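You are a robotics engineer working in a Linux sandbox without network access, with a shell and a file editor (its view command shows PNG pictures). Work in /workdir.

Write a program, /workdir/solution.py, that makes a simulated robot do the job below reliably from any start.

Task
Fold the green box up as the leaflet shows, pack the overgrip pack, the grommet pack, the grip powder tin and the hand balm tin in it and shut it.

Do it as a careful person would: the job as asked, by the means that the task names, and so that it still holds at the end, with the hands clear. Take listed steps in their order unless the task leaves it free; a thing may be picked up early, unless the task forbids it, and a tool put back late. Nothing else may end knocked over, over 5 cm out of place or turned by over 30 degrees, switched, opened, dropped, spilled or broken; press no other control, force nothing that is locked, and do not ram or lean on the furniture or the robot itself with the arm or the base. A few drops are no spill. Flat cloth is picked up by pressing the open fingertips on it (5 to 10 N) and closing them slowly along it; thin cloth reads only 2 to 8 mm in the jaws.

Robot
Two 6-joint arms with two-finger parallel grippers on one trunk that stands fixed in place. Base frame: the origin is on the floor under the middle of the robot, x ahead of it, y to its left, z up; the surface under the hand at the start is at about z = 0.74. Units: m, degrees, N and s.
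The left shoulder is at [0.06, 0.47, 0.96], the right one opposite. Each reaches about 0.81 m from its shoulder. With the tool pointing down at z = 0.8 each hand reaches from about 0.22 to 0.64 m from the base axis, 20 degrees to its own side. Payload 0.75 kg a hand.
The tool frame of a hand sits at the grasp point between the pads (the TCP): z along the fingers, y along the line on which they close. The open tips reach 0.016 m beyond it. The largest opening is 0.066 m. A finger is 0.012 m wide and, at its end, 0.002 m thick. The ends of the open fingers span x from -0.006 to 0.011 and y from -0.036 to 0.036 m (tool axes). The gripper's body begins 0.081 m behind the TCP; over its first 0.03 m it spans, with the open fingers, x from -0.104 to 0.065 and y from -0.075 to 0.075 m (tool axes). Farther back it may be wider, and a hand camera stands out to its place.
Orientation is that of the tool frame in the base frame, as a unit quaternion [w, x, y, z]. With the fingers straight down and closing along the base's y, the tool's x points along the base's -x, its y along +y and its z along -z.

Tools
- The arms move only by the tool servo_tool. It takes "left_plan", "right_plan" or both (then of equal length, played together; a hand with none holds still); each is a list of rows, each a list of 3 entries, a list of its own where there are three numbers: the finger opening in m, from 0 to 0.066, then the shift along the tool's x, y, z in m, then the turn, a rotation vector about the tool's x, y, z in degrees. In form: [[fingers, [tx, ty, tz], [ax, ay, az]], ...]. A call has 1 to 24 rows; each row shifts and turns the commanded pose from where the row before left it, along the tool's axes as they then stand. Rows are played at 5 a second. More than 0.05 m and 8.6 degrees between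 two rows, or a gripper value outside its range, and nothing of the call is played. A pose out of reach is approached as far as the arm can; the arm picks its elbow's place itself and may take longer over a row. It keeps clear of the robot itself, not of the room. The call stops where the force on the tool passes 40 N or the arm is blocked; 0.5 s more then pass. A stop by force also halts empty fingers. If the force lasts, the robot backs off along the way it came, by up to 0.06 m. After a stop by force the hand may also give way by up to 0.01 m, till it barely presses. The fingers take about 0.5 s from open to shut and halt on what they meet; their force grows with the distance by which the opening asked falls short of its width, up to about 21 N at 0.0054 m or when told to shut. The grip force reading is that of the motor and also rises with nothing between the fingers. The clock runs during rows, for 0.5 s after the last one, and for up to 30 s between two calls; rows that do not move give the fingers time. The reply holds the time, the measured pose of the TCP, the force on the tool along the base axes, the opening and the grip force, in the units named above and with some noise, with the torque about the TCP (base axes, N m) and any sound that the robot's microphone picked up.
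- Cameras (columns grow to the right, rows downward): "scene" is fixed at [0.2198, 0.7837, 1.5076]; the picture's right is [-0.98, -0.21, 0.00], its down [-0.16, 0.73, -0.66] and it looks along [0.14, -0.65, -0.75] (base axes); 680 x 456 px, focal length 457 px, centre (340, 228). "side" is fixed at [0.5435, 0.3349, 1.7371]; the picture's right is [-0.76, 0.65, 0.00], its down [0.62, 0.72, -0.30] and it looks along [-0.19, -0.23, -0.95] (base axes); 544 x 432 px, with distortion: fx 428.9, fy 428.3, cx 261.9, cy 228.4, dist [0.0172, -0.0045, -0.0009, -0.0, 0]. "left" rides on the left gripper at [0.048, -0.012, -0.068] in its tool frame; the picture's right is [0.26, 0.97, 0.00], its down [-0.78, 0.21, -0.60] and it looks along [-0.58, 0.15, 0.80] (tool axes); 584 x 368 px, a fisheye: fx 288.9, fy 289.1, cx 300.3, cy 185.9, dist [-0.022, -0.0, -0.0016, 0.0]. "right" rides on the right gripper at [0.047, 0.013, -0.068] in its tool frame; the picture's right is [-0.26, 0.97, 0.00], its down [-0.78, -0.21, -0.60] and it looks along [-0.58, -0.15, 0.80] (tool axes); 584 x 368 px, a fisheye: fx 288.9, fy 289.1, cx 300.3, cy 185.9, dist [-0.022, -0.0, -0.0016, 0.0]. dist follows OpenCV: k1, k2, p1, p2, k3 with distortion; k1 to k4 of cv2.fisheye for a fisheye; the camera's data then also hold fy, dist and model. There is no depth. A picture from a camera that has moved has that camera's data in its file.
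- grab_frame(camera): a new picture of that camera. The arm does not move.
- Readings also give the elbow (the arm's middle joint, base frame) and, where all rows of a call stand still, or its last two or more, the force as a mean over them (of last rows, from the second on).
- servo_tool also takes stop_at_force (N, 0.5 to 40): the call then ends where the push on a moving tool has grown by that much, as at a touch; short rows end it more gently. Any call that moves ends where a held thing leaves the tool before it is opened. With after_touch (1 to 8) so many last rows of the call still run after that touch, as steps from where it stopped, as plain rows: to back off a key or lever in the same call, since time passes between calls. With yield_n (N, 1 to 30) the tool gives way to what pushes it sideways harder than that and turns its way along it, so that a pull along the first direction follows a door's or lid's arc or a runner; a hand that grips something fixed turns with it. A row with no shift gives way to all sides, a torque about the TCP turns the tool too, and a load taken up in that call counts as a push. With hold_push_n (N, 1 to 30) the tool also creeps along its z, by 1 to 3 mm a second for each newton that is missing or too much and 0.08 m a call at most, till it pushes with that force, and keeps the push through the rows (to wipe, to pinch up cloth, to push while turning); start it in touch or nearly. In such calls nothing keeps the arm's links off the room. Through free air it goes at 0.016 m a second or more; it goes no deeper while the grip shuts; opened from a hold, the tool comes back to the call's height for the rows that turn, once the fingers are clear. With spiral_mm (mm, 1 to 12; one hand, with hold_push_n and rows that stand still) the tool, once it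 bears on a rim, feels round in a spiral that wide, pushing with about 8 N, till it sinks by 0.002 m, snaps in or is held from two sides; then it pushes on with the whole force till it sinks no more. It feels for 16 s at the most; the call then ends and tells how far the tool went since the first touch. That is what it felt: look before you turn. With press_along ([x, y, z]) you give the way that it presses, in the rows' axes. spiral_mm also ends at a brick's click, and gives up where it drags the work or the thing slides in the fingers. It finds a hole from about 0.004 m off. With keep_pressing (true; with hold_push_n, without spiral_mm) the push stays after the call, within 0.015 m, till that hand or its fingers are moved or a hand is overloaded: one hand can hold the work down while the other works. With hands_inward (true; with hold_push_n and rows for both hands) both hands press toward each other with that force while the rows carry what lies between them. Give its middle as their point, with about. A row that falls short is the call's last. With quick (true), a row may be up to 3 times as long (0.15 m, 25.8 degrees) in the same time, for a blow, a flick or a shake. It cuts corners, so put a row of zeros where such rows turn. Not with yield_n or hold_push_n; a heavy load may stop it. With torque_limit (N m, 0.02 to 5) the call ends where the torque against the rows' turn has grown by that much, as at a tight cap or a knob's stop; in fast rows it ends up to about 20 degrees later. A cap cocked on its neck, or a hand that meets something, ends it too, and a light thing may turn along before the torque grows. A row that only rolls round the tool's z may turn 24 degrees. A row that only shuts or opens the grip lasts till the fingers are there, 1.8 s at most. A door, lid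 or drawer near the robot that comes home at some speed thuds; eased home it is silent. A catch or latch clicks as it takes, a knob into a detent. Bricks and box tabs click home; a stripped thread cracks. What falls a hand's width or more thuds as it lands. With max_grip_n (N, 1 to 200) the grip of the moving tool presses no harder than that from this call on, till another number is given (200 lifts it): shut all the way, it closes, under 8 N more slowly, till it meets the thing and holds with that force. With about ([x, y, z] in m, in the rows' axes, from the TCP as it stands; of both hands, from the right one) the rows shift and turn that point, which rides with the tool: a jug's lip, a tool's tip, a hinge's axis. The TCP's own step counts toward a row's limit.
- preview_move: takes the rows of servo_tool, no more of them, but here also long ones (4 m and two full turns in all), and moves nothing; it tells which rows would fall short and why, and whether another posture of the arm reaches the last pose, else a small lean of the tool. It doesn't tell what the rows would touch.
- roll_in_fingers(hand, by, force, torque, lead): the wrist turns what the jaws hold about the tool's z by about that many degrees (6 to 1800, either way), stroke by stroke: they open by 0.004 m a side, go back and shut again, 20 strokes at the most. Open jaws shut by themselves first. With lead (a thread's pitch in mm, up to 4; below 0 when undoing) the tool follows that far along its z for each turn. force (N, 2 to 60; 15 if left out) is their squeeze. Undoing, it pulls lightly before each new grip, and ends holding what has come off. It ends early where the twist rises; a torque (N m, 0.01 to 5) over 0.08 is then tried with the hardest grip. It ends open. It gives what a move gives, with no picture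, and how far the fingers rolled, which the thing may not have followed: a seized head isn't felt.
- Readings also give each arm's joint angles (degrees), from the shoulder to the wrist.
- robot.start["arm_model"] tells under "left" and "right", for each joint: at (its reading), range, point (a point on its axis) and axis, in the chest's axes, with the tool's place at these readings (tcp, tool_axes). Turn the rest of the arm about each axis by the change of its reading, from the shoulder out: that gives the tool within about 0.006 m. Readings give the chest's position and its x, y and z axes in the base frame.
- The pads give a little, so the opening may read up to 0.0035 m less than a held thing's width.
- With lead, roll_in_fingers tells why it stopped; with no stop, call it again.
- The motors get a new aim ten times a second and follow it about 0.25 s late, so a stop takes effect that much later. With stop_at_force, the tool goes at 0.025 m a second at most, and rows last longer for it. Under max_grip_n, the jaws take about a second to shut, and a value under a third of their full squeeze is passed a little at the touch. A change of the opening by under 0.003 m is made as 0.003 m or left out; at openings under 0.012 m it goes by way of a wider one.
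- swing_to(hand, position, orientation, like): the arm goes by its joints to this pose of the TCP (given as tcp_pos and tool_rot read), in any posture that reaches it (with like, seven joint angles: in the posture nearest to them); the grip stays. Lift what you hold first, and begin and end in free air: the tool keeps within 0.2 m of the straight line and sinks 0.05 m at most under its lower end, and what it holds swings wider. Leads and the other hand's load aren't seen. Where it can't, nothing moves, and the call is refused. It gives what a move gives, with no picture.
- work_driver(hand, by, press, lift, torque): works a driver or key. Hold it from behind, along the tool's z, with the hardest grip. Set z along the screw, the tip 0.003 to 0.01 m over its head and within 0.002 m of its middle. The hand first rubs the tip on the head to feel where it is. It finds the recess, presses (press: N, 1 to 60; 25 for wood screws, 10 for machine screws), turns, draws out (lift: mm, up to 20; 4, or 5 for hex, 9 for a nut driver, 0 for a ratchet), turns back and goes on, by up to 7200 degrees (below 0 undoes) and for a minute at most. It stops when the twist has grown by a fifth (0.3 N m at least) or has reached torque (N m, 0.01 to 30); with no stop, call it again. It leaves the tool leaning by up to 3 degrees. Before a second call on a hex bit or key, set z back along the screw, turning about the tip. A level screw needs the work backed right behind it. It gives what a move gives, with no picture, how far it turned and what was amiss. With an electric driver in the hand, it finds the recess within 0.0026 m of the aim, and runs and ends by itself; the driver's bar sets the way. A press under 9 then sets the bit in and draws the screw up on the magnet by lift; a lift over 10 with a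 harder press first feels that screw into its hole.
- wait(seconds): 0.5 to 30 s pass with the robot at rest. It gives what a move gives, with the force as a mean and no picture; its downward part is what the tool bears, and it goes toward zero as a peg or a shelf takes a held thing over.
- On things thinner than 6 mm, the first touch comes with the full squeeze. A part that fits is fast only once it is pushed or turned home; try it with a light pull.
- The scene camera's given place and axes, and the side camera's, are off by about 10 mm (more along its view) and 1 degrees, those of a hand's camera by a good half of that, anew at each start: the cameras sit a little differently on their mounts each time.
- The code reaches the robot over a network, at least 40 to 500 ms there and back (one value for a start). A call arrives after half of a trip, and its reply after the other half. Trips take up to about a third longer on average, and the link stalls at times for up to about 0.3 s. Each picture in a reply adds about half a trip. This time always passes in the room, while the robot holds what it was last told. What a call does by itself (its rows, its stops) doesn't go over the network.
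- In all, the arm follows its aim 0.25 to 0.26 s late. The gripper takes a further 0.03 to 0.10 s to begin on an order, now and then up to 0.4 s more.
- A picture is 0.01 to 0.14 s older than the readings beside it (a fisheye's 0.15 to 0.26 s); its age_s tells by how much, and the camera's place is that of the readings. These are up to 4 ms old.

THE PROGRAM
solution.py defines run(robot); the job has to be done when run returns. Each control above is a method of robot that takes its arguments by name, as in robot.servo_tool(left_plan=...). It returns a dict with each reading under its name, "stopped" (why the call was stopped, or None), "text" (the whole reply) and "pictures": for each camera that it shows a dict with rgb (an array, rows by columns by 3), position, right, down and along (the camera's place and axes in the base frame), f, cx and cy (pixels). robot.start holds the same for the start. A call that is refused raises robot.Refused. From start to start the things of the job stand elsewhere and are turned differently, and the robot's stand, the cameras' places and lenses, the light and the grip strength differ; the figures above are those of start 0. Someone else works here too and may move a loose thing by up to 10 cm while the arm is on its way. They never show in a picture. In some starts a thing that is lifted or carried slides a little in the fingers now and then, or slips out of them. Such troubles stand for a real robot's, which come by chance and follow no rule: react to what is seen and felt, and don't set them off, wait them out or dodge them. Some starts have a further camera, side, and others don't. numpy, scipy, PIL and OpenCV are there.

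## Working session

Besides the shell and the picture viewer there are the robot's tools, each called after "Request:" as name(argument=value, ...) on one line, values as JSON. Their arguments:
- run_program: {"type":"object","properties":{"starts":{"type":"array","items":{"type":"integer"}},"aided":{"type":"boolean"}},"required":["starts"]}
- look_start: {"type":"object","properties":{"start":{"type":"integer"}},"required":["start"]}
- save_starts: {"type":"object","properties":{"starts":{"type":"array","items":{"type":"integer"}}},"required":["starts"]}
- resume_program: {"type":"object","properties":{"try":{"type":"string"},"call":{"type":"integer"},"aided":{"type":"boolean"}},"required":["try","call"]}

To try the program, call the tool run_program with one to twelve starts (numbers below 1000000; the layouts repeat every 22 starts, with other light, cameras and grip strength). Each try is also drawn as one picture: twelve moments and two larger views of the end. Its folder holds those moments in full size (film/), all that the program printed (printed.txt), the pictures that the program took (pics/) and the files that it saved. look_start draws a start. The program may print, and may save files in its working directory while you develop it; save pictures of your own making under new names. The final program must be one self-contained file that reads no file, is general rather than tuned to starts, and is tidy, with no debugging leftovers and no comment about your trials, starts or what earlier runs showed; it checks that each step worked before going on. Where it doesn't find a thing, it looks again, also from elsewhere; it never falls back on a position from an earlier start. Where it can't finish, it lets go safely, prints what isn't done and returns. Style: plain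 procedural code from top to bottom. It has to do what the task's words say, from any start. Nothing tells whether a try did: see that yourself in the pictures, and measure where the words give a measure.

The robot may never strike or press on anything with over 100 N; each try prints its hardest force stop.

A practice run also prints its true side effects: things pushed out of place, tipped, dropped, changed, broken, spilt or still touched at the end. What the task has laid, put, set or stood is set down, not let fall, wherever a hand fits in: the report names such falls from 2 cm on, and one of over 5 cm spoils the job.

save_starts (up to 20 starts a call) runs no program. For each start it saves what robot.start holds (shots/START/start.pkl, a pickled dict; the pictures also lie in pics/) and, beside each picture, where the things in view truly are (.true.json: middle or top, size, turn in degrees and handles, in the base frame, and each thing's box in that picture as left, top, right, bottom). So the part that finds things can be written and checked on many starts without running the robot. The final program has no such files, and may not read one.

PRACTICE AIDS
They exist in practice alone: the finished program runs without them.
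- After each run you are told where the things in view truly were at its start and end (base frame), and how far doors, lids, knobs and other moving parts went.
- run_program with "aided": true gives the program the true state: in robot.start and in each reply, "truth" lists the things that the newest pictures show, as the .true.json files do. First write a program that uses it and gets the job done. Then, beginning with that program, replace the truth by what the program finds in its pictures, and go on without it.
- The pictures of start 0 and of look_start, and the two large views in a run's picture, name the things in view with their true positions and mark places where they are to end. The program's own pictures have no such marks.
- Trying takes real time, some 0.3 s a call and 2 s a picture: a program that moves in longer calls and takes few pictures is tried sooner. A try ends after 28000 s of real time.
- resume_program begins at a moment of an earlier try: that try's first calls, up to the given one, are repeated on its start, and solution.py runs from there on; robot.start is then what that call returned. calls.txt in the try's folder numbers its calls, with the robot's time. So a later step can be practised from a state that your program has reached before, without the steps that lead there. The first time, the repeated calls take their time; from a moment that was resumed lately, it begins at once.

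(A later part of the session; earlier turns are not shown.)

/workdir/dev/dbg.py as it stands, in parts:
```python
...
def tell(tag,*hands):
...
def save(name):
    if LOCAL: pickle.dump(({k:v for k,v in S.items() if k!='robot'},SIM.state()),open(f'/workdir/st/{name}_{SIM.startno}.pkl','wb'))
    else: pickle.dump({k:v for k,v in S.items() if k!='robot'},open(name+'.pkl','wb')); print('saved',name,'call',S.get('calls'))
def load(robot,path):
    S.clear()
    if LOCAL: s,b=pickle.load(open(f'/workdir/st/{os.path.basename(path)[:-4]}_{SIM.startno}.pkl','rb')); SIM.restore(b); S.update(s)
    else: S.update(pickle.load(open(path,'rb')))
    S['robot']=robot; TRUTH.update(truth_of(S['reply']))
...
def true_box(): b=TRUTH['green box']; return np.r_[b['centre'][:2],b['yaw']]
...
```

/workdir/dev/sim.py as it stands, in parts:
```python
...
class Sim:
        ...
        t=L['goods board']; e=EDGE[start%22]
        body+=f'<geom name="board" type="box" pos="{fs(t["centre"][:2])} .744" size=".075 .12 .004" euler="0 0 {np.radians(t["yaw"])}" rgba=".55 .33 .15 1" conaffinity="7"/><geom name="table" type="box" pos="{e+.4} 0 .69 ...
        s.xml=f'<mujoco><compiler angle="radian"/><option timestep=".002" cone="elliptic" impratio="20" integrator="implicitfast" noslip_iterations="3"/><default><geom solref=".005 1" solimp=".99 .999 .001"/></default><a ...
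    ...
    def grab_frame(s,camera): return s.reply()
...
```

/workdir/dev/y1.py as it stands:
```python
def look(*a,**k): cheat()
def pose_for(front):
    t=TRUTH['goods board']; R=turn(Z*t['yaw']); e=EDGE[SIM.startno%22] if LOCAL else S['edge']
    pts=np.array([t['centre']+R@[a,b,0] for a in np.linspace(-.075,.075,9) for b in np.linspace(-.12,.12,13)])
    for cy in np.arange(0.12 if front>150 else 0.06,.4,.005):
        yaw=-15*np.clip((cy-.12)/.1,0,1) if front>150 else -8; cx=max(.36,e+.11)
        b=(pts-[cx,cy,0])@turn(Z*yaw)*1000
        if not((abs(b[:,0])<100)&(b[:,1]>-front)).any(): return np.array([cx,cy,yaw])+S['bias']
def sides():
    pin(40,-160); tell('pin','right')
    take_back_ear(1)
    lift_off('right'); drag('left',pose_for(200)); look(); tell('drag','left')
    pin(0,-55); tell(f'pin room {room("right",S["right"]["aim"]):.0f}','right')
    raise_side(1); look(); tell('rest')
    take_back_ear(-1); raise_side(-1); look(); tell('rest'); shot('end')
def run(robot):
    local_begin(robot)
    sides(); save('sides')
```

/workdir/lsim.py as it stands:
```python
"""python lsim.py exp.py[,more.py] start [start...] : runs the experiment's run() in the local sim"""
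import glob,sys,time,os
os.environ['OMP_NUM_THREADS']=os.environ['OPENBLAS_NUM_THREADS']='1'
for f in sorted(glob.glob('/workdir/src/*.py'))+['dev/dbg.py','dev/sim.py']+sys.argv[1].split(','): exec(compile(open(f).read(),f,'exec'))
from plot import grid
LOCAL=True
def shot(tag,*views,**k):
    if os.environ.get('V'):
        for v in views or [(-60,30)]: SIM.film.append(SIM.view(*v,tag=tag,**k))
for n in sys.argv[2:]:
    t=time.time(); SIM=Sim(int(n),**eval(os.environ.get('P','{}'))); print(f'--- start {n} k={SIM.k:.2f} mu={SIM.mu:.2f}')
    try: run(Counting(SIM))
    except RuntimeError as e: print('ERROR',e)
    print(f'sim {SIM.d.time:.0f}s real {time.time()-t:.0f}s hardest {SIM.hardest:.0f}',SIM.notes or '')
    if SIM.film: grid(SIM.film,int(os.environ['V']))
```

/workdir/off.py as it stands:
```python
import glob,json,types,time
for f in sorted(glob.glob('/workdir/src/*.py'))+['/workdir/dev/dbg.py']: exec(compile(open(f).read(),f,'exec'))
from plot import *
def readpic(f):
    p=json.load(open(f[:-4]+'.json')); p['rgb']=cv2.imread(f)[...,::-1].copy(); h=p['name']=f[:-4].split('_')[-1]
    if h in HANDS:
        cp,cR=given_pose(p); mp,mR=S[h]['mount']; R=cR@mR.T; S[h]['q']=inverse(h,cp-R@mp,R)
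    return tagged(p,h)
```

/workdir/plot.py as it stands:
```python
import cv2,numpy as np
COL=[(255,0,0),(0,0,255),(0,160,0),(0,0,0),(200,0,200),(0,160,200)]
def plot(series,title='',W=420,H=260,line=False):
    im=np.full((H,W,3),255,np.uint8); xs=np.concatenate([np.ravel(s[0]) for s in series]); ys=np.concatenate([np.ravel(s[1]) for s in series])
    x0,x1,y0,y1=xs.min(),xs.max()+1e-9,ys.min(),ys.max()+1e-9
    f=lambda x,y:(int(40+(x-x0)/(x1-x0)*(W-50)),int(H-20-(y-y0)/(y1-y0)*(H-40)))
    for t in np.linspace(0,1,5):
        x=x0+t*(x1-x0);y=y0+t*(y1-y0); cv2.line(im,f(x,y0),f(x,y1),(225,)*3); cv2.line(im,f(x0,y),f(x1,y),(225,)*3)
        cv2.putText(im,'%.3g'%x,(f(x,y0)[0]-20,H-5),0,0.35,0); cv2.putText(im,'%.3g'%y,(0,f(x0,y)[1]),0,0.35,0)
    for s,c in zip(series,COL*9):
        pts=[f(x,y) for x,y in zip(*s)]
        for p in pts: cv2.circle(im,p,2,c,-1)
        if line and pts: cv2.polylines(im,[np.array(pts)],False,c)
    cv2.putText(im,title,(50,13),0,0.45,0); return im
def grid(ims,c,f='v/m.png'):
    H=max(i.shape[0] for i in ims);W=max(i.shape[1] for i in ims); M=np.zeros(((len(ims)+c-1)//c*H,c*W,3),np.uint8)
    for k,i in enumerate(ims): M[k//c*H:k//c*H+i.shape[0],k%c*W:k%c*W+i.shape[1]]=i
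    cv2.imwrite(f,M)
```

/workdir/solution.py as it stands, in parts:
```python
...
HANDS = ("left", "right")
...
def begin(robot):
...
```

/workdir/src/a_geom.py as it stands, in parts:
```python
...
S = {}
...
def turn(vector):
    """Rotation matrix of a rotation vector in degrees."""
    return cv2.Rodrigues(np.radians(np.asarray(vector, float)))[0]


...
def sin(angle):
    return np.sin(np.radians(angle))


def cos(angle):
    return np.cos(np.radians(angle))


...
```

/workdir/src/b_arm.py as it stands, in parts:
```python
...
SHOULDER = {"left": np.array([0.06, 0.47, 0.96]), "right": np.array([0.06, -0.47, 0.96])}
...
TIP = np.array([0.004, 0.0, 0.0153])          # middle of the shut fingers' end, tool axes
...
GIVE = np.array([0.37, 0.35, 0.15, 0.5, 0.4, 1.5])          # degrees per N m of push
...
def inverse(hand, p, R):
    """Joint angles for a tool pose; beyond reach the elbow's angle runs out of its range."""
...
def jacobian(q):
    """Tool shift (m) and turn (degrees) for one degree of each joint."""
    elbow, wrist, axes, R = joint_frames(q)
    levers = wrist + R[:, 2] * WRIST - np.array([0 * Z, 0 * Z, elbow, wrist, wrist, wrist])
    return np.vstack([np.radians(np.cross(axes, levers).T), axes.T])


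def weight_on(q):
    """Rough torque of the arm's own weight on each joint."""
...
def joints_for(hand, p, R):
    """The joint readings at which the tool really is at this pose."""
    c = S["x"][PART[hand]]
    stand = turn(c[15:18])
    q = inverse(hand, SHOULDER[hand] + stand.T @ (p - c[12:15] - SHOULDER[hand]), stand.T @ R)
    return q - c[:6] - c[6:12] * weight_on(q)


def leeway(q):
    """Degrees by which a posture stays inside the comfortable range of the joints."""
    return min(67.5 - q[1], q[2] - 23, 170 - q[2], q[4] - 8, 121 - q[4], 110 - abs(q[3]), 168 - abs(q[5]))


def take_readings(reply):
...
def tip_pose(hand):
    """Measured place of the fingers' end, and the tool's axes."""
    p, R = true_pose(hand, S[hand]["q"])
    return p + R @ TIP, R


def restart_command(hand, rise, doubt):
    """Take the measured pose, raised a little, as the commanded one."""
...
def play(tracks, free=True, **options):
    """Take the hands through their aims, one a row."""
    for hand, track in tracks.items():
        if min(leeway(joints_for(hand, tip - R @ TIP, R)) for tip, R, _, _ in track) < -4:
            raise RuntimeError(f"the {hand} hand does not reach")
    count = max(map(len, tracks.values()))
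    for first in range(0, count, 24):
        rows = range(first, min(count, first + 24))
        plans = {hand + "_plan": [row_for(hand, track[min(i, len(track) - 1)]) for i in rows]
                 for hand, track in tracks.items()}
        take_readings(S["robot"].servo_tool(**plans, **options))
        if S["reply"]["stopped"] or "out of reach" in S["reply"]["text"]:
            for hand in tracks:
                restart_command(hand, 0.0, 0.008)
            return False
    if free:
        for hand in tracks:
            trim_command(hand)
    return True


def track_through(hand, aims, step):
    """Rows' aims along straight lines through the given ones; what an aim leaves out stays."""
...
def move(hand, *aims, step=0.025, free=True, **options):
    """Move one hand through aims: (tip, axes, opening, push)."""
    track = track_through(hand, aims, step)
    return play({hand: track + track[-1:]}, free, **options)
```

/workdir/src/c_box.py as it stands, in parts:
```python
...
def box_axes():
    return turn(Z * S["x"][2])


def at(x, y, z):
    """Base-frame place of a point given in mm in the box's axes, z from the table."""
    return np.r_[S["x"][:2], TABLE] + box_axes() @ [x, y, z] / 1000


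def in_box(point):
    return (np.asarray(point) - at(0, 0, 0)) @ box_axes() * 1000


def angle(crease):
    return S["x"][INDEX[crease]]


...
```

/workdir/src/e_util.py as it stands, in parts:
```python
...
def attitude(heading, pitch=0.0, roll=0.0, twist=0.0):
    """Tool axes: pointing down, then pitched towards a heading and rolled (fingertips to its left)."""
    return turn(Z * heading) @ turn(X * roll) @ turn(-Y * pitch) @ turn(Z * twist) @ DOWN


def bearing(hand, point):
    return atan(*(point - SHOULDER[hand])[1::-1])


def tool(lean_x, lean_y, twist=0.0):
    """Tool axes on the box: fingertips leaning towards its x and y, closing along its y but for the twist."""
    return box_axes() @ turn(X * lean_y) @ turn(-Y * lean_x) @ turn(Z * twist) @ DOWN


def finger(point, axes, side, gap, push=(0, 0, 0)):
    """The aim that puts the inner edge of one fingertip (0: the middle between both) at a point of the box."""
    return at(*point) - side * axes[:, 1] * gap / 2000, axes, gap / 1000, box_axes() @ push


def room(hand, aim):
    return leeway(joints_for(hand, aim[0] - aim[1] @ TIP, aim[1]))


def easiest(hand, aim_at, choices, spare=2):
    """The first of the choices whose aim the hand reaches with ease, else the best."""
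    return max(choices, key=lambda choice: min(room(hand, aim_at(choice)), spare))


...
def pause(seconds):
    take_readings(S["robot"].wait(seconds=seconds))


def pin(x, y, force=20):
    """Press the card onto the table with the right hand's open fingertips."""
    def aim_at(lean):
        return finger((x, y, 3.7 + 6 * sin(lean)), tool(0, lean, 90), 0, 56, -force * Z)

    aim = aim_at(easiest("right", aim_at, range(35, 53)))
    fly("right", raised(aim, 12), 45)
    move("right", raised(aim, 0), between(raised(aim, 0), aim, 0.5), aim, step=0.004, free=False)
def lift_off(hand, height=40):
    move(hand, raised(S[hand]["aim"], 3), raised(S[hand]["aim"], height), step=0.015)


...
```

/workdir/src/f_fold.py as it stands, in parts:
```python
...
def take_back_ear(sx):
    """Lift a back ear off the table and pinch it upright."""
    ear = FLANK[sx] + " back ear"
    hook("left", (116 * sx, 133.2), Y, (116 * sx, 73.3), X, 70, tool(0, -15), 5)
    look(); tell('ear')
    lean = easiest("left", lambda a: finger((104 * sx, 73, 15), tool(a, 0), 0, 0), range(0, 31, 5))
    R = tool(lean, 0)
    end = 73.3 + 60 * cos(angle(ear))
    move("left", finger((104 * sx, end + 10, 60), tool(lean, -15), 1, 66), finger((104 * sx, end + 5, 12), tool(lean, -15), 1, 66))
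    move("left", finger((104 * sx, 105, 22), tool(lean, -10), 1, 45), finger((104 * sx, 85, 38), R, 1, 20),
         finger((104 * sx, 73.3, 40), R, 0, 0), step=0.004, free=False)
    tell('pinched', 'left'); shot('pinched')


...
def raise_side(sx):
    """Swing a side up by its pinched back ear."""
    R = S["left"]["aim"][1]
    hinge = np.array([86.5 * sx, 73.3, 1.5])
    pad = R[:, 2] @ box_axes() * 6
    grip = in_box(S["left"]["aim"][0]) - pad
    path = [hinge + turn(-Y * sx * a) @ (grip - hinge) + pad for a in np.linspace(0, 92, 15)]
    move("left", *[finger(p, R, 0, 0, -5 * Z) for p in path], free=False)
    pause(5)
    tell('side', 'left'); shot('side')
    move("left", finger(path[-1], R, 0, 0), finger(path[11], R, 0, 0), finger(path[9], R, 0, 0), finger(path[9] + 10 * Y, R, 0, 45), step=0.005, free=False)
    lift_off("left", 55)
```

```bash
cd /workdir && python - <<'E'
import re
p='dev/sim.py'; s=open(p).read(); s=s.replace('pos="-.03 0 .785" size=".2 .7 .045"','pos="-.03 0 .795" size=".2 .7 .035"'); open(p,'w').write(s)
p='src/e_util.py'; s=open(p).read()
s=s.replace('''def room(hand, aim):
    return leeway(joints_for(hand, aim[0] - aim[1] @ TIP, aim[1]))


''','')
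s=s.replace('''    def aim_at(lean):
        return finger((x, y, 3.7 + 6 * sin(lean)), tool(0, lean, 90), 0, 56, -force * Z)

    aim = aim_at(easiest("right", aim_at, range(35, 53)))
''','''    heading = np.clip(bearing("right", at(x, y, 0)), S["x"][2] + 55, S["x"][2] + 90)

    def aim_at(choice):
        shift, pitch = choice
        return finger((x - shift, y, 3.7 + 6 * sin(pitch)), attitude(heading, pitch), 0, 66, -force * Z)

    aim = aim_at(easiest("right", aim_at, [(shift, pitch) for shift in range(0, 80, 10) for pitch in (35, 40, 45)], 0))
''')
open(p,'w').write(s)
p='src/b_arm.py'; s=open(p).read()
s=s.replace('''def leeway(q):
    """Degrees by which a posture stays inside the comfortable range of the joints."""
    return min(67.5 - q[1]''','''def room(hand, aim):
    """Degrees by which an aim stays inside the comfortable range of the joints."""
    tip, axes, _, push = aim
    q = joints_for(hand, tip - axes @ TIP, axes)
    q = q + GIVE * np.degrees(jacobian(q)[:3].T @ push)
    return min(68 - q[1]''')
s=s.replace("min(leeway(joints_for(hand, tip - R @ TIP, R)) for tip, R, _, _ in track) < -4","min(room(hand, aim) for aim in track) < -3")
open(p,'w').write(s)
p='dev/y1.py'; s=open(p).read()
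s=s.replace("yaw=-15*np.clip((cy-.12)/.1,0,1) if front>150 else -8; cx=max(.36,e+.11)","yaw=-8; cx=max(.36,e+.12)").replace("pose_for(200)","pose_for(235)").replace("pin(0,-55)","pin(0,-150)")
open(p,'w').write(s)
E
V=4 python lsim.py dev/y1.py 2
```

```text
--- start 2 k=0.26 mu=0.34
[7] pin: x=409 y=314 yaw=8 |r miss -0,-0,1 g66/0 |I/R1:7 I/R-1:13  
[16] hooked:  |l miss 0,-0,-0 g67/2 |L1/RBE:5 I/R1:7 I/R-1:14  
[19] up: RBE=69 |l miss 0,1,-0 g66/1 |L1/RBE:3 I/R1:7 I/R-1:13  
[22] ear: RBE=35  
[27] pinched: F=2 B=-4 Lid=-2 LFE=2 RFE=2 RBE=87 tilt=3 |l miss 0,0,1 g3/22 |L1/RBE:25 L-1/RBE:22 I/R1:5 I/R-1:13  
[31] drag: RFE=1 x=370 y=309 yaw=-8 |l miss 1,-0,1 g3/22 |L1/RBE:23 L-1/RBE:23  
[36] pin room 2: T=1 I=1 RFE=3 RBE=85 tilt=5 |r miss 0,1,1 g66/0 |L1/RBE:23 L-1/RBE:21 I/R1:7 I/R-1:13  
[45] side: F=-0 T=-0 B=0 Lid=-0 RS=40 LFE=-0 RFE=-0 RBE=90 x=348 yaw=-2 tilt=0 |l miss 6,4,7 g3/22 |L1/RBE:23 L-1/RBE:21 I/R1:7 I/R-1:13  
[50] rest: RS=17 RBE=51 x=352 yaw=-3  
[57] hooked:  |l miss -0,0,-0 g67/3 |LBE/L1:6 I/R1:8 I/R-1:14  
[60] up: LBE=70 |l miss -0,0,-0 g66/1 |LBE/L1:5 I/R1:7 I/R-1:14  
[64] ear: LBE=35  
[68] pinched: F=3 B=-4 Lid=-2 LFE=3 LBE=87 RFE=2 tilt=3 |l miss -0,1,-0 g3/22 |LBE/L1:23 LBE/L-1:21 I/R1:6 I/R-1:12  
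[77] side: F=0 I=0 B=0 Lid=0 LS=74 LFE=-0 LBE=90 RFE=-0 x=359 yaw=-5 tilt=0 |l miss -1,3,-1 g3/22 |LBE/L1:24 LBE/L-1:20 I/R1:5 I/R-1:13  
[82] rest: LS=40 LBE=51 x=357 y=308  
sim 82s real 16s hardest 30 
```

View /workdir/v/m.png

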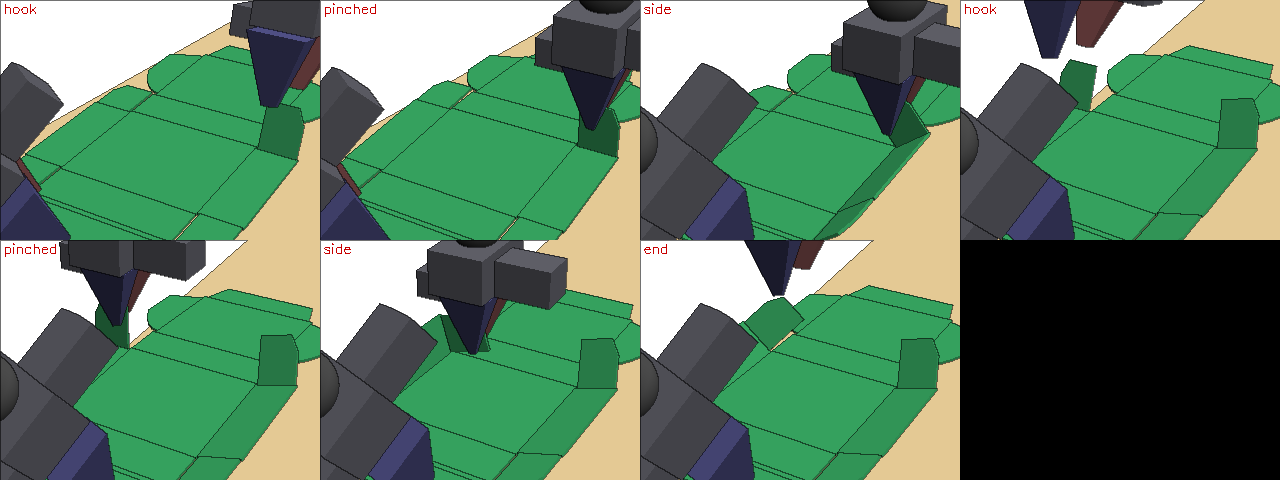

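```bash
cd /workdir && python - <<'E'
p='src/f_fold.py'; s=open(p).read()
a=s.index('    lean = easiest("left", lambda a'); b=s.index("    tell('pinched'")
s=s[:a]+'''    lean = 0 if sx > 0 else 20
    R = tool(lean, 0)
    end = 73.3 + 60 * cos(angle(ear))
    move("left", finger((104 * sx, end + 10, 60), tool(lean, -15), 1, 66), finger((104 * sx, end + 5, 16), tool(lean, -15), 1, 66))
    move("left", finger((104 * sx, 110, 28), tool(lean, -10), 1, 52), finger((104 * sx, 96, 42), R, 1, 36),
         finger((104 * sx, 78, 42), R, 1, 10), finger((104 * sx, 73, 40), R, 0, 0), step=0.004, free=False)
'''+s[b:]
a=s.index('    R = S["left"]["aim"][1]\n    hinge'); b=s.index('    lift_off("left", 55)')
s=s[:a]+'''    hinge = np.array([86.5 * sx, 73, 1.5])
    lean = 0 if sx > 0 else 20
    grip = in_box(S["left"]["aim"][0] - S["left"]["aim"][1][:, 2] * 0.006) - hinge

    def aim_at(a, gap, force):
        axes = tool(lean + sx * min(a, 60 if sx > 0 else 50), 0)
        return finger(hinge + turn(-Y * sx * a) @ grip + axes[:, 2] @ box_axes() * 6, axes, 0, gap, -force * Z)

    for a0 in (0, 30, 60):
        move("left", *[aim_at(a, 0, 7) for a in np.linspace(a0, a0 + 31, 6)], free=False)
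        tell(f'side {a0+31}', 'left')
    pause(5); shot('side')
    move("left", aim_at(91, 0, 0), aim_at(75, 0, 0), aim_at(60, 0, 0), aim_at(60, 60, 0), step=0.005, free=False)
'''+s[b:]
open(p,'w').write(s)
E
cat > dev/r1.py <<'E'
def run(robot):
    load(robot,'/workdir/runs/006_start1/s1.pkl'); S['calls']=35; robot.grab_frame(camera='side')
    S['bias']=S['x'][:3]-true_box(); S['edge']=.21; print(S['bias']*[1000,1000,1])
    sides(); save('sides')
E
python lsim.py dev/y1.py 1 | cut -c1-150; ./mk dev/y1.py dev/r1.py
```

```text
--- start 1 k=0.29 mu=0.41
[7] pin: x=375 y=30 yaw=4 |r miss -0,-0,-1 g66/0 |I/R1:17 I/R-1:6  
[14] hooked:  |l miss -0,-1,1 g67/2 |L1/RBE:5 I/R1:15 I/R-1:5  
[18] up: RBE=67 |l miss -0,1,-1 g66/1 |L1/RBE:5 I/R1:20 I/R-1:7  
[21] ear: RBE=34  
[26] pinched: B=-1 RBE=89 |l miss 0,1,-0 g3/23 |L1/RBE:23 L-1/RBE:22 I/R1:18 I/R-1:7  
[31] drag: F=2 B=-3 Lid=-2 LFE=2 RFE=2 RBE=88 x=359 y=121 yaw=-9 tilt=2 |l miss 0,1,-0 g3/23 |L1/RBE:24 L-1/RBE:24  
ERROR the right hand does not reach
sim 31s real 5s hardest 29 
```

Request:
resume_program(try="006_start1", call=35, aided=true)

```text
start 1: the program ran to its end; ended at 147 s after 37 calls; force stops 0; side effects: kit box roll is still touched; kit box inner is still touched; picture: runs/020_start1/film.png
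truly, at the start (base frame, m): green box middle [0.375, 0.03, 0.741], turned 4.0 degrees; overgrip pack middle [0.418, -0.375, 0.758], turned 148.0 degrees; green box inside top [0.374, 0.032, 0.743], turned 4.0 degrees; grommet pack middle [0.35, -0.332, 0.758], turned 148.0 degrees; grip powder tin middle [0.475, -0.287, 0.758], turned 148.0 degrees; hand balm tin middle [0.407, -0.244, 0.758], turned 148.0 degrees; green box left side middle [0.262, 0.022, 0.741], turned to -0.0 degrees (shut 90.0, open 0.0); green box front wall middle [0.382, -0.073, 0.741], turned to -0.0 degrees (shut 90.0, open 0.0); green box back wall middle [0.367, 0.133, 0.741], turned to -0.0 degrees (shut 90.0, open 0.0); goods board middle [0.415, -0.308, 0.746], turned 148.0 degrees; green box wall top middle [0.384, -0.103, 0.741], turned to -0.0 degrees (shut 90.0, open 0.0); green box left front ear middle [0.269, -0.08, 0.741], turned to -0.0 degrees (shut 90.0, open 0.0); green box right side middle [0.487, 0.038, 0.741], turned to -0.0 degrees (shut 90.0, open 0.0); green box left back ear middle [0.255, 0.125, 0.741], turned to 0.0 degrees (shut 90.0, open 0.0); green box inner wall middle [0.386, -0.132, 0.741], turned to -0.0 degrees (shut 90.0, open 0.0); green box right front ear middle [0.494, -0.064, 0.741], turned to -0.0 degrees (shut 90.0, open 0.0)
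truly, at the end (base frame, m): green box middle [0.374, 0.03, 0.742], turned 4.0 degrees; overgrip pack middle [0.418, -0.375, 0.758], turned 148.0 degrees; green box inside top [0.374, 0.031, 0.743], turned 4.0 degrees; grommet pack middle [0.35, -0.332, 0.758], turned 148.0 degrees; grip powder tin middle [0.475, -0.287, 0.758], turned 148.0 degrees; hand balm tin middle [0.407, -0.244, 0.758], turned 148.0 degrees; green box inner wall middle [0.385, -0.133, 0.741], turned to 0.0 degrees (shut 90.0, open 0.0); green box wall top middle [0.383, -0.103, 0.741], turned to -0.0 degrees (shut 90.0, open 0.0); green box front wall middle [0.381, -0.073, 0.741], turned to -0.0 degrees (shut 90.0, open 0.0); green box back wall middle [0.368, 0.133, 0.742], turned to 0.0 degrees (shut 90.0, open 0.0); green box left front ear middle [0.268, -0.08, 0.742], turned to -0.0 degrees (shut 90.0, open 0.0); green box left back ear middle [0.255, 0.124, 0.742], turned to 0.5 degrees (shut 90.0, open 0.0); green box right front ear middle [0.494, -0.065, 0.742], turned to -0.0 degrees (shut 90.0, open 0.0); green box left side middle [0.261, 0.022, 0.742], turned to 0.0 degrees (shut 90.0, open 0.0); green box lid middle [0.361, 0.23, 0.742], turned to -0.0 degrees (shut 90.0, open 0.0); green box left lid wing middle [0.259, 0.227, 0.741], turned to 0.0 degrees (shut 90.0, open 0.0)
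truly, parts that move: green box left side turns from 90 (shut) to 0 (open) degrees: -0 at the start, -0 to -0 on the way, 0 at the end; green box front wall turns from 90 (shut) to 0 (open) degrees: -0 at the start, -0 to -0 on the way, -0 at the end; green box back wall turns from 90 (shut) to 0 (open) degrees: -0 at the start, -0 to -0 on the way, 0 at the end; green box wall top turns from 90 (shut) to 0 (open) degrees: -0 at the start, -0.1 to -0 on the way, -0 at the end; green box left front ear turns from 90 (shut) to 0 (open) degrees: -0 at the start, -0 to -0 on the way, -0 at the end; green box right side turns from 90 (shut) to 0 (open) degrees: -0 at the start, -0 to -0 on the way, 0 at the end; green box left back ear turns from 90 (shut) to 0 (open) degrees: 0 at the start, 0 to 0.5 on the way, 0.5 at the end; green box inner wall turns from 90 (shut) to 0 (open) degrees: -0 at the start, -0 to 0.1 on the way, 0 at the end
[ 2.5 -2.2 -0.2]
[64] pin: x=375 y=30 yaw=4 |r miss 2,-3,-1 g66/0 F -4,-2,25  
[71] hooked:  |l miss -1,-1,2 g66/0 F -2,7,-4  
[75] up: RBE=2 |l miss -4,-2,-8 g66/0 F -16,14,1  
[79] ear:   
[84] pinched:  |l miss 1,-1,2 g0/25 F -5,6,4  
[88] drag:  |l miss -0,-0,1 g0/24 F 17,-14,-6  
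[93] pin room -1:  |r miss -2,1,-1 g66/0 F -2,1,21  
[95] side 31:  |l miss -3,4,-10 g0/24 F 10,-11,-7  
[98] side 61:  |l miss -2,5,-10 g0/24 F 3,-4,4  
[100] side 91:  |l miss -2,4,-10 g0/24 F 4,-4,4  
[110] rest:   
[117] hooked:  |l miss -0,-1,2 g66/1 F -2,11,-6  
[120] up:  |l miss -2,1,-5 g66/0 F -6,13,1  
[124] ear:   
[130] pinched:  |l miss -1,-0,-0 g0/25 F -3,6,4  
[132] side 31:  |l miss -2,5,-7 g0/26 F -10,13,2  
[134] side 61:  |l miss -2,3,-8 g0/26 F -13,14,4  
[136] side 91:  |l miss -2,3,-7 g0/26 F -14,14,7  
[146] rest:   
saved sides call 72
================================================================================================================================================================================================================================================================================================================================================================================================================================================================================================================================================================================================================================================================================================================================================================================================================================================================================================================================================================================================================================================================================================================================================================================================================================================================================================================================================================================================================================================================================================================================================================================================================================================================
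```

```bash
cd /workdir && ./out
```

```text
/workdir/runs/020_start1 15:49
[ 2.5 -2.2 -0.2]
[64] pin: x=375 y=30 yaw=4 |r miss 2,-3,-1 g66/0 F -4,-2,25 
[71] hooked: |l miss -1,-1,2 g66/0 F -2,7,-4 
[75] up: RBE=2 |l miss -4,-2,-8 g66/0 F -16,14,1 
[79] ear: 
[84] pinched: |l miss 1,-1,2 g0/25 F -5,6,4 
[88] drag: |l miss -0,-0,1 g0/24 F 17,-14,-6 
[93] pin room -1: |r miss -2,1,-1 g66/0 F -2,1,21 
[95] side 31: |l miss -3,4,-10 g0/24 F 10,-11,-7 
[98] side 61: |l miss -2,5,-10 g0/24 F 3,-4,4 
[100] side 91: |l miss -2,4,-10 g0/24 F 4,-4,4 
[110] rest: 
[117] hooked: |l miss -0,-1,2 g66/1 F -2,11,-6 
[120] up: |l miss -2,1,-5 g66/0 F -6,13,1 
[124] ear: 
[130] pinched: |l miss -1,-0,-0 g0/25 F -3,6,4 
[132] side 31: |l miss -2,5,-7 g0/26 F -10,13,2 
[134] side 61: |l miss -2,3,-8 g0/26 F -13,14,4 
[136] side 91: |l miss -2,3,-7 g0/26 F -14,14,7 
[146] rest: 
saved sides call 72
```

```bash
cd /workdir && cat > t16.py <<'E'
from off import *
L=pickle.load(open('runs/019_start1/log.pkl','rb'))[1:76]
load(None,'runs/006_start1/s1.pkl')
np.set_printoptions(precision=2)
D=[];W=[];Q=[];P=[]
for r in L:
    take_readings(r); q=S['left']['q']; qc=inverse('left',*r['cmd']['left']); D.append(qc-q); Q.append(q); P.append(tip_pose('left')[0]*1000)
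    W.append(np.r_[r.get('left_mean force',r['left_contact_force']),r['left_torque']])
D,W,Q,P=map(np.array,(D,W,Q,P))
for i in list(range(0,18))+list(range(29,43))+list(range(50,58)): print(i,'dq',D[i,[1,2,4]],'q',Q[i,[1,2,4]].round(1),'F',W[i,[0,2,4]].round(1),'tip',P[i,[0,2]].round(1))
E
python t16.py | sed 's/  */ /g'
```

```text
0 dq [ 0.1 0.14 -0.17] q [ 28.8 109.8 42.6] F [4.6 4.9 0.4] tip [449.1 754.7]
1 dq [ 0.03 -0.75 0.35] q [ 29.5 109.4 42.7] F [-13.1 3.3 -0.4] tip [448.9 751.2]
2 dq [-0.26 -0.42 0.06] q [ 30.4 107.9 43.6] F [-13.3 3.3 -0.4] tip [454.3 750.3]
3 dq [-0.91 0.37 -0.19] q [ 30.4 108.3 43.2] F [6.5 2. 0.3] tip [452.2 748.6]
4 dq [-1.48 0.6 -0.37] q [ 30.4 109.3 42.8] F [ 9.9 -2. 0.4] tip [446.2 745.5]
5 dq [-1.6 0.58 -0.39] q [ 30.4 109.5 42.7] F [10. -2.2 0.3] tip [445.4 744.7]
6 dq [-1.46 0.32 -0.22] q [ 30.4 109.6 42.6] F [ 6.7 -2. 0.2] tip [444.8 744.7]
7 dq [-2.1 0.2 0.01] q [ 29.6 109.6 43.9] F [ 9.4 -8.4 -0.3] tip [442.6 750. ]
8 dq [-2.17 0.02 0.21] q [ 28.3 109.7 45.2] F [ 7.3 -8.6 -0.4] tip [442.1 759. ]
9 dq [-2.23 -0.17 0.08] q [ 27. 109.7 46.9] F [ 1.9 -8.3 -0.4] tip [440.3 768. ]
10 dq [-0.87 0.04 -0.24] q [ 27. 109.7 45.6] F [3.1 0.9 0.3] tip [444.9 767.8]
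11 dq [-0.15 0.13 -0.41] q [ 27.6 109.7 44.3] F [-1. 4.8 0.4] tip [447.4 763. ]
12 dq [-0.04 0.21 -0.41] q [ 28.9 109.7 42.8] F [1.8 4.9 0.4] tip [448.4 754. ]
13 dq [-0.15 0.18 -0.33] q [ 29.5 109.8 42.3] F [2.1 4.9 0.3] tip [448.1 750.2]
14 dq [-0.27 0.15 -0.28] q [ 30. 109.8 41.8] F [0.4 5.1 0.3] tip [447.6 746.2]
15 dq [-0.26 0.11 -0.2 ] q [ 30.5 109.8 41.3] F [0.1 5.1 0.4] tip [447.6 743.1]
16 dq [-0.04 0.07 -0.25] q [ 30.7 109.9 40.9] F [3.3 6. 0.3] tip [447.9 741.5]
17 dq [ 0.4 0.04 -0.59] q [ 30.7 109.9 40.8] F [-2.1 13.2 0.4] tip [448.1 741.4]
29 dq [ 0.4 0.05 -0.58] q [ 30.7 109.9 40.8] F [-4.5 13.9 0.1] tip [448.2 741.4]
30 dq [ 0.65 -0.5 -0.5 ] q [ 30.8 109.7 41.1] F [-17.8 15.7 -0.3] tip [448.2 741.4]
31 dq [ 0.71 -0.65 -0.91] q [ 31.1 109.1 41.9] F [-22.9 19.3 -0.3] tip [448.7 741.4]
32 dq [ 0.87 -1. -1.13] q [ 31.3 108.7 42.5] F [-27. 22.4 -0.3] tip [448.7 741.4]
33 dq [ 0.51 -0.24 -1.51] q [ 31.3 108.7 42.5] F [-14.3 21.6 0.3] tip [448.8 741.4]
34 dq [ 0.31 0.22 -1.47] q [ 31.1 109. 42.1] F [-1.5 20.6 0.5] tip [448.8 741.5]
35 dq [ 0.11 0.62 -1.31] q [ 31. 109.3 41.5] F [ 1.2 18.7 0.5] tip [448.8 741.4]
36 dq [ 0.04 0.8 -0.86] q [ 30.7 109.9 40.7] F [ 6.3 15.1 0.4] tip [448.7 741.4]
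37 dq [ 0.01 0.94 -0.35] q [ 30.4 110.5 39.8] F [12.5 11.2 0.4] tip [448.6 741.6]
38 dq [-0.08 1.14 0.07] q [ 30.1 111. 39. ] F [17.6 7.7 0.4] tip [448.4 741.6]
39 dq [0.29 0.4 0.44] q [ 30.1 111. 39. ] F [ 0.2 6.6 -0.4] tip [448.4 741.7]
40 dq [ 0.55 -0.18 0.55] q [ 30.2 110.9 39.3] F [-7.5 9.8 -0.4] tip [448.2 741.6]
41 dq [ 0.6 -0.33 0.03] q [ 30.5 110.3 40.2] F [-11.6 11.1 -0.3] tip [448.3 741.5]
42 dq [ 0.52 -0.14 -0.22] q [ 30.6 110. 40.7] F [-10.3 13.4 -0.1] tip [448.4 741.5]
50 dq [ 0.49 -0.11 -0.24] q [ 31. 109.2 41.9] F [-14.9 15.3 -0.3] tip [448.4 741.6]
51 dq [ 0.47 -0.08 -0.21] q [ 31.5 108.3 43.3] F [-13.2 14.1 -0.2] tip [448.4 741.6]
52 dq [ 0.28 0.23 -0.72] q [ 31.2 108.8 42.4] F [ 3.8 17.4 0.5] tip [448.4 741.3]
53 dq [ 0.15 0.47 -1.16] q [ 30.9 109.5 41.4] F [ 3.2 17.3 0.4] tip [448.4 741.2]
54 dq [ 0.2 0.4 -1.09] q [ 30.5 110.4 39.9] F [ 2.5 18.5 0.7] tip [448.5 741.2]
55 dq [ 0.23 0.36 -1.13] q [ 30. 111.3 38.5] F [ 3.3 17. 0.7] tip [448.5 741.2]
56 dq [ 0.65 -0.5 0.29] q [ 30. 111.3 38.5] F [-6.7 14.2 -0.2] tip [448.4 741.3]
57 dq [ 0.54 -0.26 -0.07] q [ 30.5 110.2 40.3] F [-11.5 11. -0.3] tip [448.2 741.4]
```

```bash
cd /workdir && sed -i 's/^GIVE = .*/GIVE = np.array([0.37, 0.24, 0.19, 0.5, 0.43, 1.5])         # degrees per N m of push/' src/b_arm.py && cat > dev/r2.py <<'E'
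def run(robot):
    from scipy.spatial.transform import Rotation
    begin(robot); rng=np.random.default_rng(1); D=[]
    for h,sg in zip(HANDS,(1,-1)):
        p=np.array([.36,sg*.3,.95]); R=attitude(-sg*25)
        take_readings(robot.swing_to(hand=h,position=p.tolist(),orientation=np.roll(Rotation.from_matrix(R).as_quat(),1).tolist()))
        restart_command(h,0,1e-4); S[h]['command']=(p,R)
    for r,b,z,pitch,roll,tw in((.25,20,.9,0,0,0),(.4,30,.83,0,15,60),(.5,45,.83,-10,-10,-60),(.57,55,.83,5,0,0),(.66,60,.83,40,10,0),(.45,35,.86,45,-25,90)):
      for who in ([HANDS] if r<.47 else [('left',),('right',)]):
        if len(who)==1:
            o=HANDS[who[0]=='left']; move(o,(SHOULDER[o]+[.3,0,0],attitude(0)),step=.045,free=False)
        for i in range(9):
            tr={}
            for h in who:
                sg=1 if h=='left' else -1
                p=np.r_[(SHOULDER[h]+r*np.array([cos(b),-sg*sin(b),0]))[:2],z]+rng.uniform(-.015,.015,3)
                t=track_through(h,[(p,turn(rng.uniform(-2,2,3))@attitude(-sg*b,pitch,roll,tw))],.04 if i==0 else (.006,.02)[i%2]); tr[h]=t+t[-1:]
            q0={h:S[h]['q'] for h in who}; play(tr,free=False)
            for h in who: D.append(dict(h=h,i=i,q0=q0[h],q=S[h]['q'],qc=inverse(h,*S[h]['command']),aim=S[h]['aim_q'],lead=S[h]['lead'],F=S['reply'][h+'_contact_force'],T=S['reply'][h+'_torque']))
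            if i==8:
                pause(2)
                for d in D[-len(who):]: d['later']=S[d['h']]['q']
    pickle.dump(D,open('D.pkl','wb'))
E
./mk dev/r2.py; sed -i 's/1600/1500/' solution.py
```

```text
(no output)
```

Request:
run_program(starts=[1,12], aided=true)

```text
start 1: the program ran to its end; ended at 168 s after 89 calls; force stops 0; side effects: none; picture: runs/021_start1/film.png
truly, at the start (base frame, m): green box middle [0.375, 0.03, 0.741], turned 4.0 degrees; overgrip pack middle [0.418, -0.375, 0.758], turned 148.0 degrees; green box inside top [0.374, 0.032, 0.743], turned 4.0 degrees; grommet pack middle [0.35, -0.332, 0.758], turned 148.0 degrees; grip powder tin middle [0.475, -0.287, 0.758], turned 148.0 degrees; hand balm tin middle [0.407, -0.244, 0.758], turned 148.0 degrees; green box left side middle [0.262, 0.022, 0.741], turned to -0.0 degrees (shut 90.0, open 0.0); green box front wall middle [0.382, -0.073, 0.741], turned to -0.0 degrees (shut 90.0, open 0.0); green box back wall middle [0.367, 0.133, 0.741], turned to -0.0 degrees (shut 90.0, open 0.0); goods board middle [0.415, -0.308, 0.746], turned 148.0 degrees; green box wall top middle [0.384, -0.103, 0.741], turned to -0.0 degrees (shut 90.0, open 0.0); green box left front ear middle [0.269, -0.08, 0.741], turned to -0.0 degrees (shut 90.0, open 0.0); green box right side middle [0.487, 0.038, 0.741], turned to -0.0 degrees (shut 90.0, open 0.0); green box left back ear middle [0.255, 0.125, 0.741], turned to 0.0 degrees (shut 90.0, open 0.0); green box inner wall middle [0.386, -0.132, 0.741], turned to -0.0 degrees (shut 90.0, open 0.0); green box right front ear middle [0.494, -0.064, 0.741], turned to -0.0 degrees (shut 90.0, open 0.0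)
truly, at the end (base frame, m): green box middle [0.375, 0.03, 0.741], turned 4.0 degrees; overgrip pack middle [0.418, -0.375, 0.758], turned 148.0 degrees; green box inside top [0.374, 0.032, 0.743], turned 4.0 degrees; grommet pack middle [0.35, -0.332, 0.758], turned 148.0 degrees; grip powder tin middle [0.475, -0.287, 0.758], turned 148.0 degrees; hand balm tin middle [0.407, -0.244, 0.758], turned 148.0 degrees; green box right lid wing middle [0.462, 0.241, 0.741], turned to 0.0 degrees (shut 90.0, open 0.0); green box inner wall middle [0.386, -0.132, 0.741], turned to -0.0 degrees (shut 90.0, open 0.0); green box lid middle [0.361, 0.231, 0.741], turned to 0.0 degrees (shut 90.0, open 0.0); goods board middle [0.415, -0.308, 0.746], turned 148.0 degrees; green box wall top middle [0.384, -0.103, 0.741], turned to -0.0 degrees (shut 90.0, open 0.0); green box right back ear middle [0.48, 0.14, 0.741], turned to 0.0 degrees (shut 90.0, open 0.0); green box lid flap middle [0.354, 0.324, 0.741], turned to 0.0 degrees (shut 90.0, open 0.0); green box front wall middle [0.382, -0.073, 0.741], turned to -0.0 degrees (shut 90.0, open 0.0); green box back wall middle [0.367, 0.133, 0.741], turned to -0.0 degrees (shut 90.0, open 0.0); green box right front ear middle [0.494, -0.064, 0.741], turned to -0.0 degrees (shut 90.0, open 0.0)
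truly, parts that move: green box left side turns from 90 (shut) to 0 (open) degrees: -0 at the start, -0 to -0 on the way, -0 at the end; green box front wall turns from 90 (shut) to 0 (open) degrees: -0 at the start, -0 to -0 on the way, -0 at the end; green box back wall turns from 90 (shut) to 0 (open) degrees: -0 at the start, -0 to -0 on the way, -0 at the end; green box wall top turns from 90 (shut) to 0 (open) degrees: -0 at the start, -0 to -0 on the way, -0 at the end; green box left front ear turns from 90 (shut) to 0 (open) degrees: -0 at the start, -0 to -0 on the way, -0 at the end; green box right side turns from 90 (shut) to 0 (open) degrees: -0 at the start, -0 to -0 on the way, -0 at the end; green box left back ear turns from 90 (shut) to 0 (open) degrees: 0 at the start, 0 to 0 on the way, 0 at the end; green box inner wall turns from 90 (shut) to 0 (open) degrees: -0 at the start, -0 to -0 on the way, -0 at the end
Traceback (most recent call last):
  File "solution.py", line 701, in g
    try: f(Counting(robot))
         ~^^^^^^^^^^^^^^^^^
  File "solution.py", line 733, in run
    q0={h:S[h]['q'] for h in who}; play(tr,free=False)
                                   ~~~~^^^^^^^^^^^^^^^
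  File "solution.py", line 232, in play
    raise RuntimeError(f"the {hand} hand does not reach")
RuntimeError: the right hand does not reach

============================================================================================================================================================================================================================================================================================================================================================================================================================================================================================================================================================================================================================================================================================================================================================================================================================================================================================================================================================================================================================================================================================================================================================================================================================================================================================================================================================================================================================================================================================================================================================

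start 12: the program ran to its end; ended at 180 s after 89 calls; force stops 0; side effects: none; picture: runs/021_start12/film.png
truly, at the start (base frame, m): green box middle [0.463, 0.155, 0.741], turned 16.0 degrees; overgrip pack middle [0.544, -0.098, 0.758], turned -82.0 degrees; green box inside top [0.462, 0.156, 0.743], turned 16.0 degrees; grommet pack middle [0.555, -0.178, 0.758], turned -82.0 degrees; grip powder tin middle [0.44, -0.111, 0.758], turned -82.0 degrees; hand balm tin middle [0.451, -0.19, 0.758], turned -82.0 degrees; green box left side middle [0.354, 0.124, 0.741], turned to -0.0 degrees (shut 90.0, open 0.0); green box left back ear middle [0.326, 0.223, 0.741], turned to 0.0 degrees (shut 90.0, open 0.0); green box back wall middle [0.435, 0.254, 0.741], turned to -0.0 degrees (shut 90.0, open 0.0); green box left front ear middle [0.381, 0.025, 0.741], turned to -0.0 degrees (shut 90.0, open 0.0); green box front wall middle [0.49, 0.055, 0.741], turned to -0.0 degrees (shut 90.0, open 0.0); green box wall top middle [0.498, 0.026, 0.741], turned to -0.0 degrees (shut 90.0, open 0.0); green box left lid wing middle [0.309, 0.324, 0.741], turned to 0.0 degrees (shut 90.0, open 0.0); green box right side middle [0.572, 0.185, 0.741], turned to -0.0 degrees (shut 90.0, open 0.0); green box lid middle [0.409, 0.348, 0.741], turned to 0.0 degrees (shut 90.0, open 0.0); green box right back ear middle [0.544, 0.284, 0.741], turned to 0.0 degrees (shut 90.0, open 0.0)
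truly, at the end (base frame, m): green box middle [0.463, 0.155, 0.741], turned 16.0 degrees; overgrip pack middle [0.544, -0.098, 0.758], turned -82.0 degrees; green box inside top [0.462, 0.156, 0.743], turned 16.0 degrees; grommet pack middle [0.555, -0.178, 0.758], turned -82.0 degrees; grip powder tin middle [0.44, -0.111, 0.758], turned -82.0 degrees; hand balm tin middle [0.451, -0.19, 0.758], turned -82.0 degrees; green box back wall middle [0.435, 0.254, 0.741], turned to -0.0 degrees (shut 90.0, open 0.0); goods board middle [0.495, -0.144, 0.746], turned -82.0 degrees; green box left back ear middle [0.326, 0.223, 0.741], turned to 0.0 degrees (shut 90.0, open 0.0); green box lid middle [0.409, 0.348, 0.741], turned to 0.0 degrees (shut 90.0, open 0.0); green box right back ear middle [0.544, 0.284, 0.741], turned to 0.0 degrees (shut 90.0, open 0.0); green box left side middle [0.354, 0.124, 0.741], turned to -0.0 degrees (shut 90.0, open 0.0); green box right side middle [0.572, 0.185, 0.741], turned to -0.0 degrees (shut 90.0, open 0.0); green box left lid wing middle [0.309, 0.324, 0.741], turned to 0.0 degrees (shut 90.0, open 0.0); green box right lid wing middle [0.506, 0.379, 0.741], turned to 0.0 degrees (shut 90.0, open 0.0); green box front wall middle [0.49, 0.055, 0.741], turned to -0.0 degrees (shut 90.0, open 0.0)
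truly, parts that move: green box left side turns from 90 (shut) to 0 (open) degrees: -0 at the start, -0 to -0 on the way, -0 at the end; green box left back ear turns from 90 (shut) to 0 (open) degrees: 0 at the start, 0 to 0 on the way, 0 at the end; green box back wall turns from 90 (shut) to 0 (open) degrees: -0 at the start, -0 to -0 on the way, -0 at the end; green box left front ear turns from 90 (shut) to 0 (open) degrees: -0 at the start, -0 to -0 on the way, -0 at the end; green box front wall turns from 90 (shut) to 0 (open) degrees: -0 at the start, -0 to -0 on the way, -0 at the end; green box wall top turns from 90 (shut) to 0 (open) degrees: -0 at the start, -0 to -0 on the way, -0 at the end; green box left lid wing turns from 90 (shut) to 0 (open) degrees: 0 at the start, 0 to 0 on the way, 0 at the end; green box right side turns from 90 (shut) to 0 (open) degrees: -0 at the start, -0 to -0 on the way, -0 at the end
Traceback (most recent call last):
  File "solution.py", line 701, in g
    try: f(Counting(robot))
         ~^^^^^^^^^^^^^^^^^
  File "solution.py", line 733, in run
    q0={h:S[h]['q'] for h in who}; play(tr,free=False)
                                   ~~~~^^^^^^^^^^^^^^^
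  File "solution.py", line 232, in play
    raise RuntimeError(f"the {hand} hand does not reach")
RuntimeError: the right hand does not reach

============================================================================================================================================================================================================================================================================================================================================================================================================================================================================================================================================================================================================================================================================================================================================================================================================================================================================================================================================================================================================================================================================================================================================================================================================================================================================================================================================================================================================================================================================================================================================================
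```

```bash
cd /workdir && cat > t17.py <<'E'
from off import *
load(None,'runs/006_start1/s1.pkl')
ser=[[] for j in range(6)]; ALL=[]
for run_ in('021_start1','021_start12'):
  L=pickle.load(open(f'runs/{run_}/log.pkl','rb'))[2:]
  for h in HANDS:
    D=[];G=[];M=[];Q=[];q0=None
    for r in L:
        take_readings(r); q=S[h]['q']
        if q0 is not None and r['tool']=='wait' and abs(q-q0).max()>.1: print('creep',q-q0)
        if q0 is not None: D.append(inverse(h,*r['cmd'][h])-q); G.append(weight_on(q)); M.append(q-q0); Q.append(q)
        q0=q
    D,G,M,Q=map(np.array,(D,G,M,Q)); ALL.append((D,G,M,Q))
    for j in range(6): k=abs(M[:,j])>.4; ser[j].append((G[k,j],np.clip(D[k,j],-4,4)))
pickle.dump(ALL,open('st/fric.pkl','wb'))
grid([plot(ser[j],f'joint {j}: cmd-q vs weight') for j in range(6)],3)
E
python t17.py | head
```

```text
creep [ 0.  -0.1  0.1  0.  -0.   0. ]
creep [ 0.   0.  -0.1  0.  -0.   0. ]
creep [ 0.   0.  -0.1 -0.   0.   0. ]
creep [-0.1  0.1 -0.1  0.1 -0.   0. ]
creep [ 0.   0.1 -0.1 -0.  -0.   0. ]
creep [ 0.2  0.   0.  -0.2  0.2  0.2]
creep [ 0.  -0.1 -0.1  0.   0.   0. ]
creep [ 0.   0.  -0.1 -0.   0.1  0. ]
creep [ 0.   0.1 -0.2  0.   0.1  0. ]
creep [-0.  -0.1  0.1 -0.  -0.1  0. ]
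```

View /workdir/v/m.png

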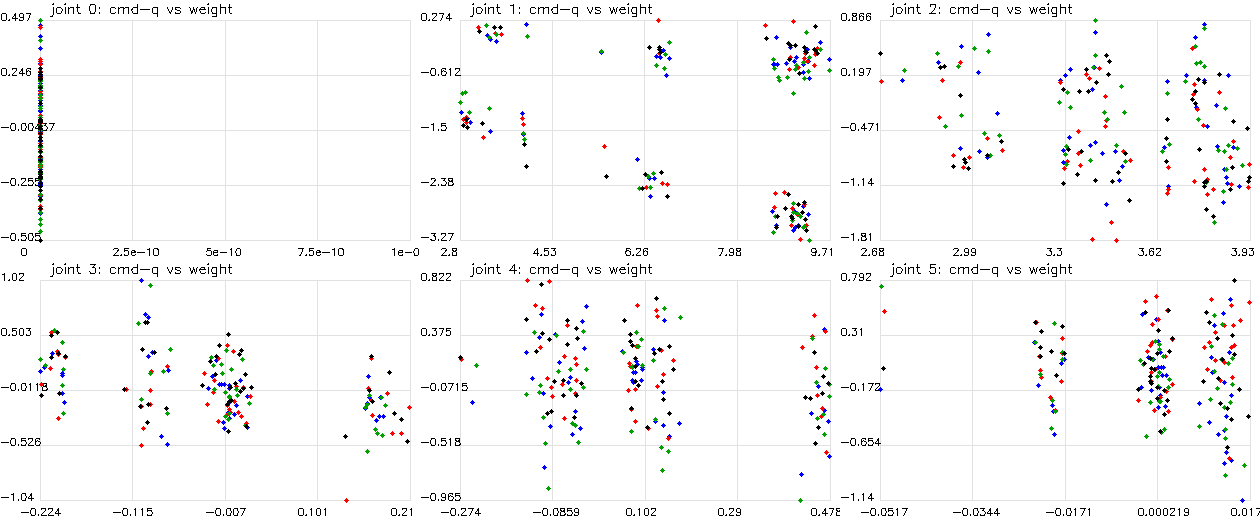

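```bash
cd /workdir && cat > t18.py <<'E'
from off import *
np.set_printoptions(precision=3)
ALL=pickle.load(open('st/fric.pkl','rb'))
D,G,M,Q=[np.vstack(a) for a in zip(*ALL)]
R=np.zeros_like(D)
for j in range(6):
    s=np.sign(M[:,j]); k=abs(M[:,j])>.4; A=np.c_[s,s*abs(G[:,j]),G[:,j]]
    if j==1: A=np.c_[A,np.ones(len(A))]
    if j in(0,5): A=A[:,:1]
    x=np.linalg.lstsq(A[k],D[k,j],rcond=None)[0]; R[:,j]=D[:,j]-A@x; print(j,x,R[k,j].std())
k=(abs(M[:,[1,2]])>.4).all(1)
C=np.array([-(jacobian(q)@r) for q,r in zip(Q,R)]); C[:,:3]*=1000
print(k.sum(),C[k].std(0)); print(np.corrcoef(R[k].T))
n=np.arange(len(C))
grid([plot([(n[k],C[k,j])],f'cartesian residual {j}',line=True,W=620,H=200) for j in range(3)]+[plot([(M[k,j].clip(-8,8),R[k,j])],f'residual vs move {j}',W=620,H=200) for j in range(3)],2)
E
python t18.py
```

```text
0 [0.186] 0.12189104740813597
1 [ 0.316  0.107 -0.17  -0.097] 0.27099079781801755
2 [ 0.585 -0.038 -0.118] 0.37767736697280735
3 [ 0.137  0.06  -0.94 ] 0.23366888603248276
4 [ 0.197 -0.005 -0.178] 0.2767309773988307
5 [0.171] 0.3077655115007083
170 [1.461 0.848 1.534 0.159 0.283 0.18 ]
[[ 1.    -0.034 -0.03  -0.324 -0.122  0.568]
 [-0.034  1.    -0.61   0.091  0.278  0.044]
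 [-0.03  -0.61   1.     0.062 -0.601 -0.236]
 [-0.324  0.091  0.062  1.    -0.045 -0.623]
 [-0.122  0.278 -0.601 -0.045  1.     0.139]
 [ 0.568  0.044 -0.236 -0.623  0.139  1.   ]]
```

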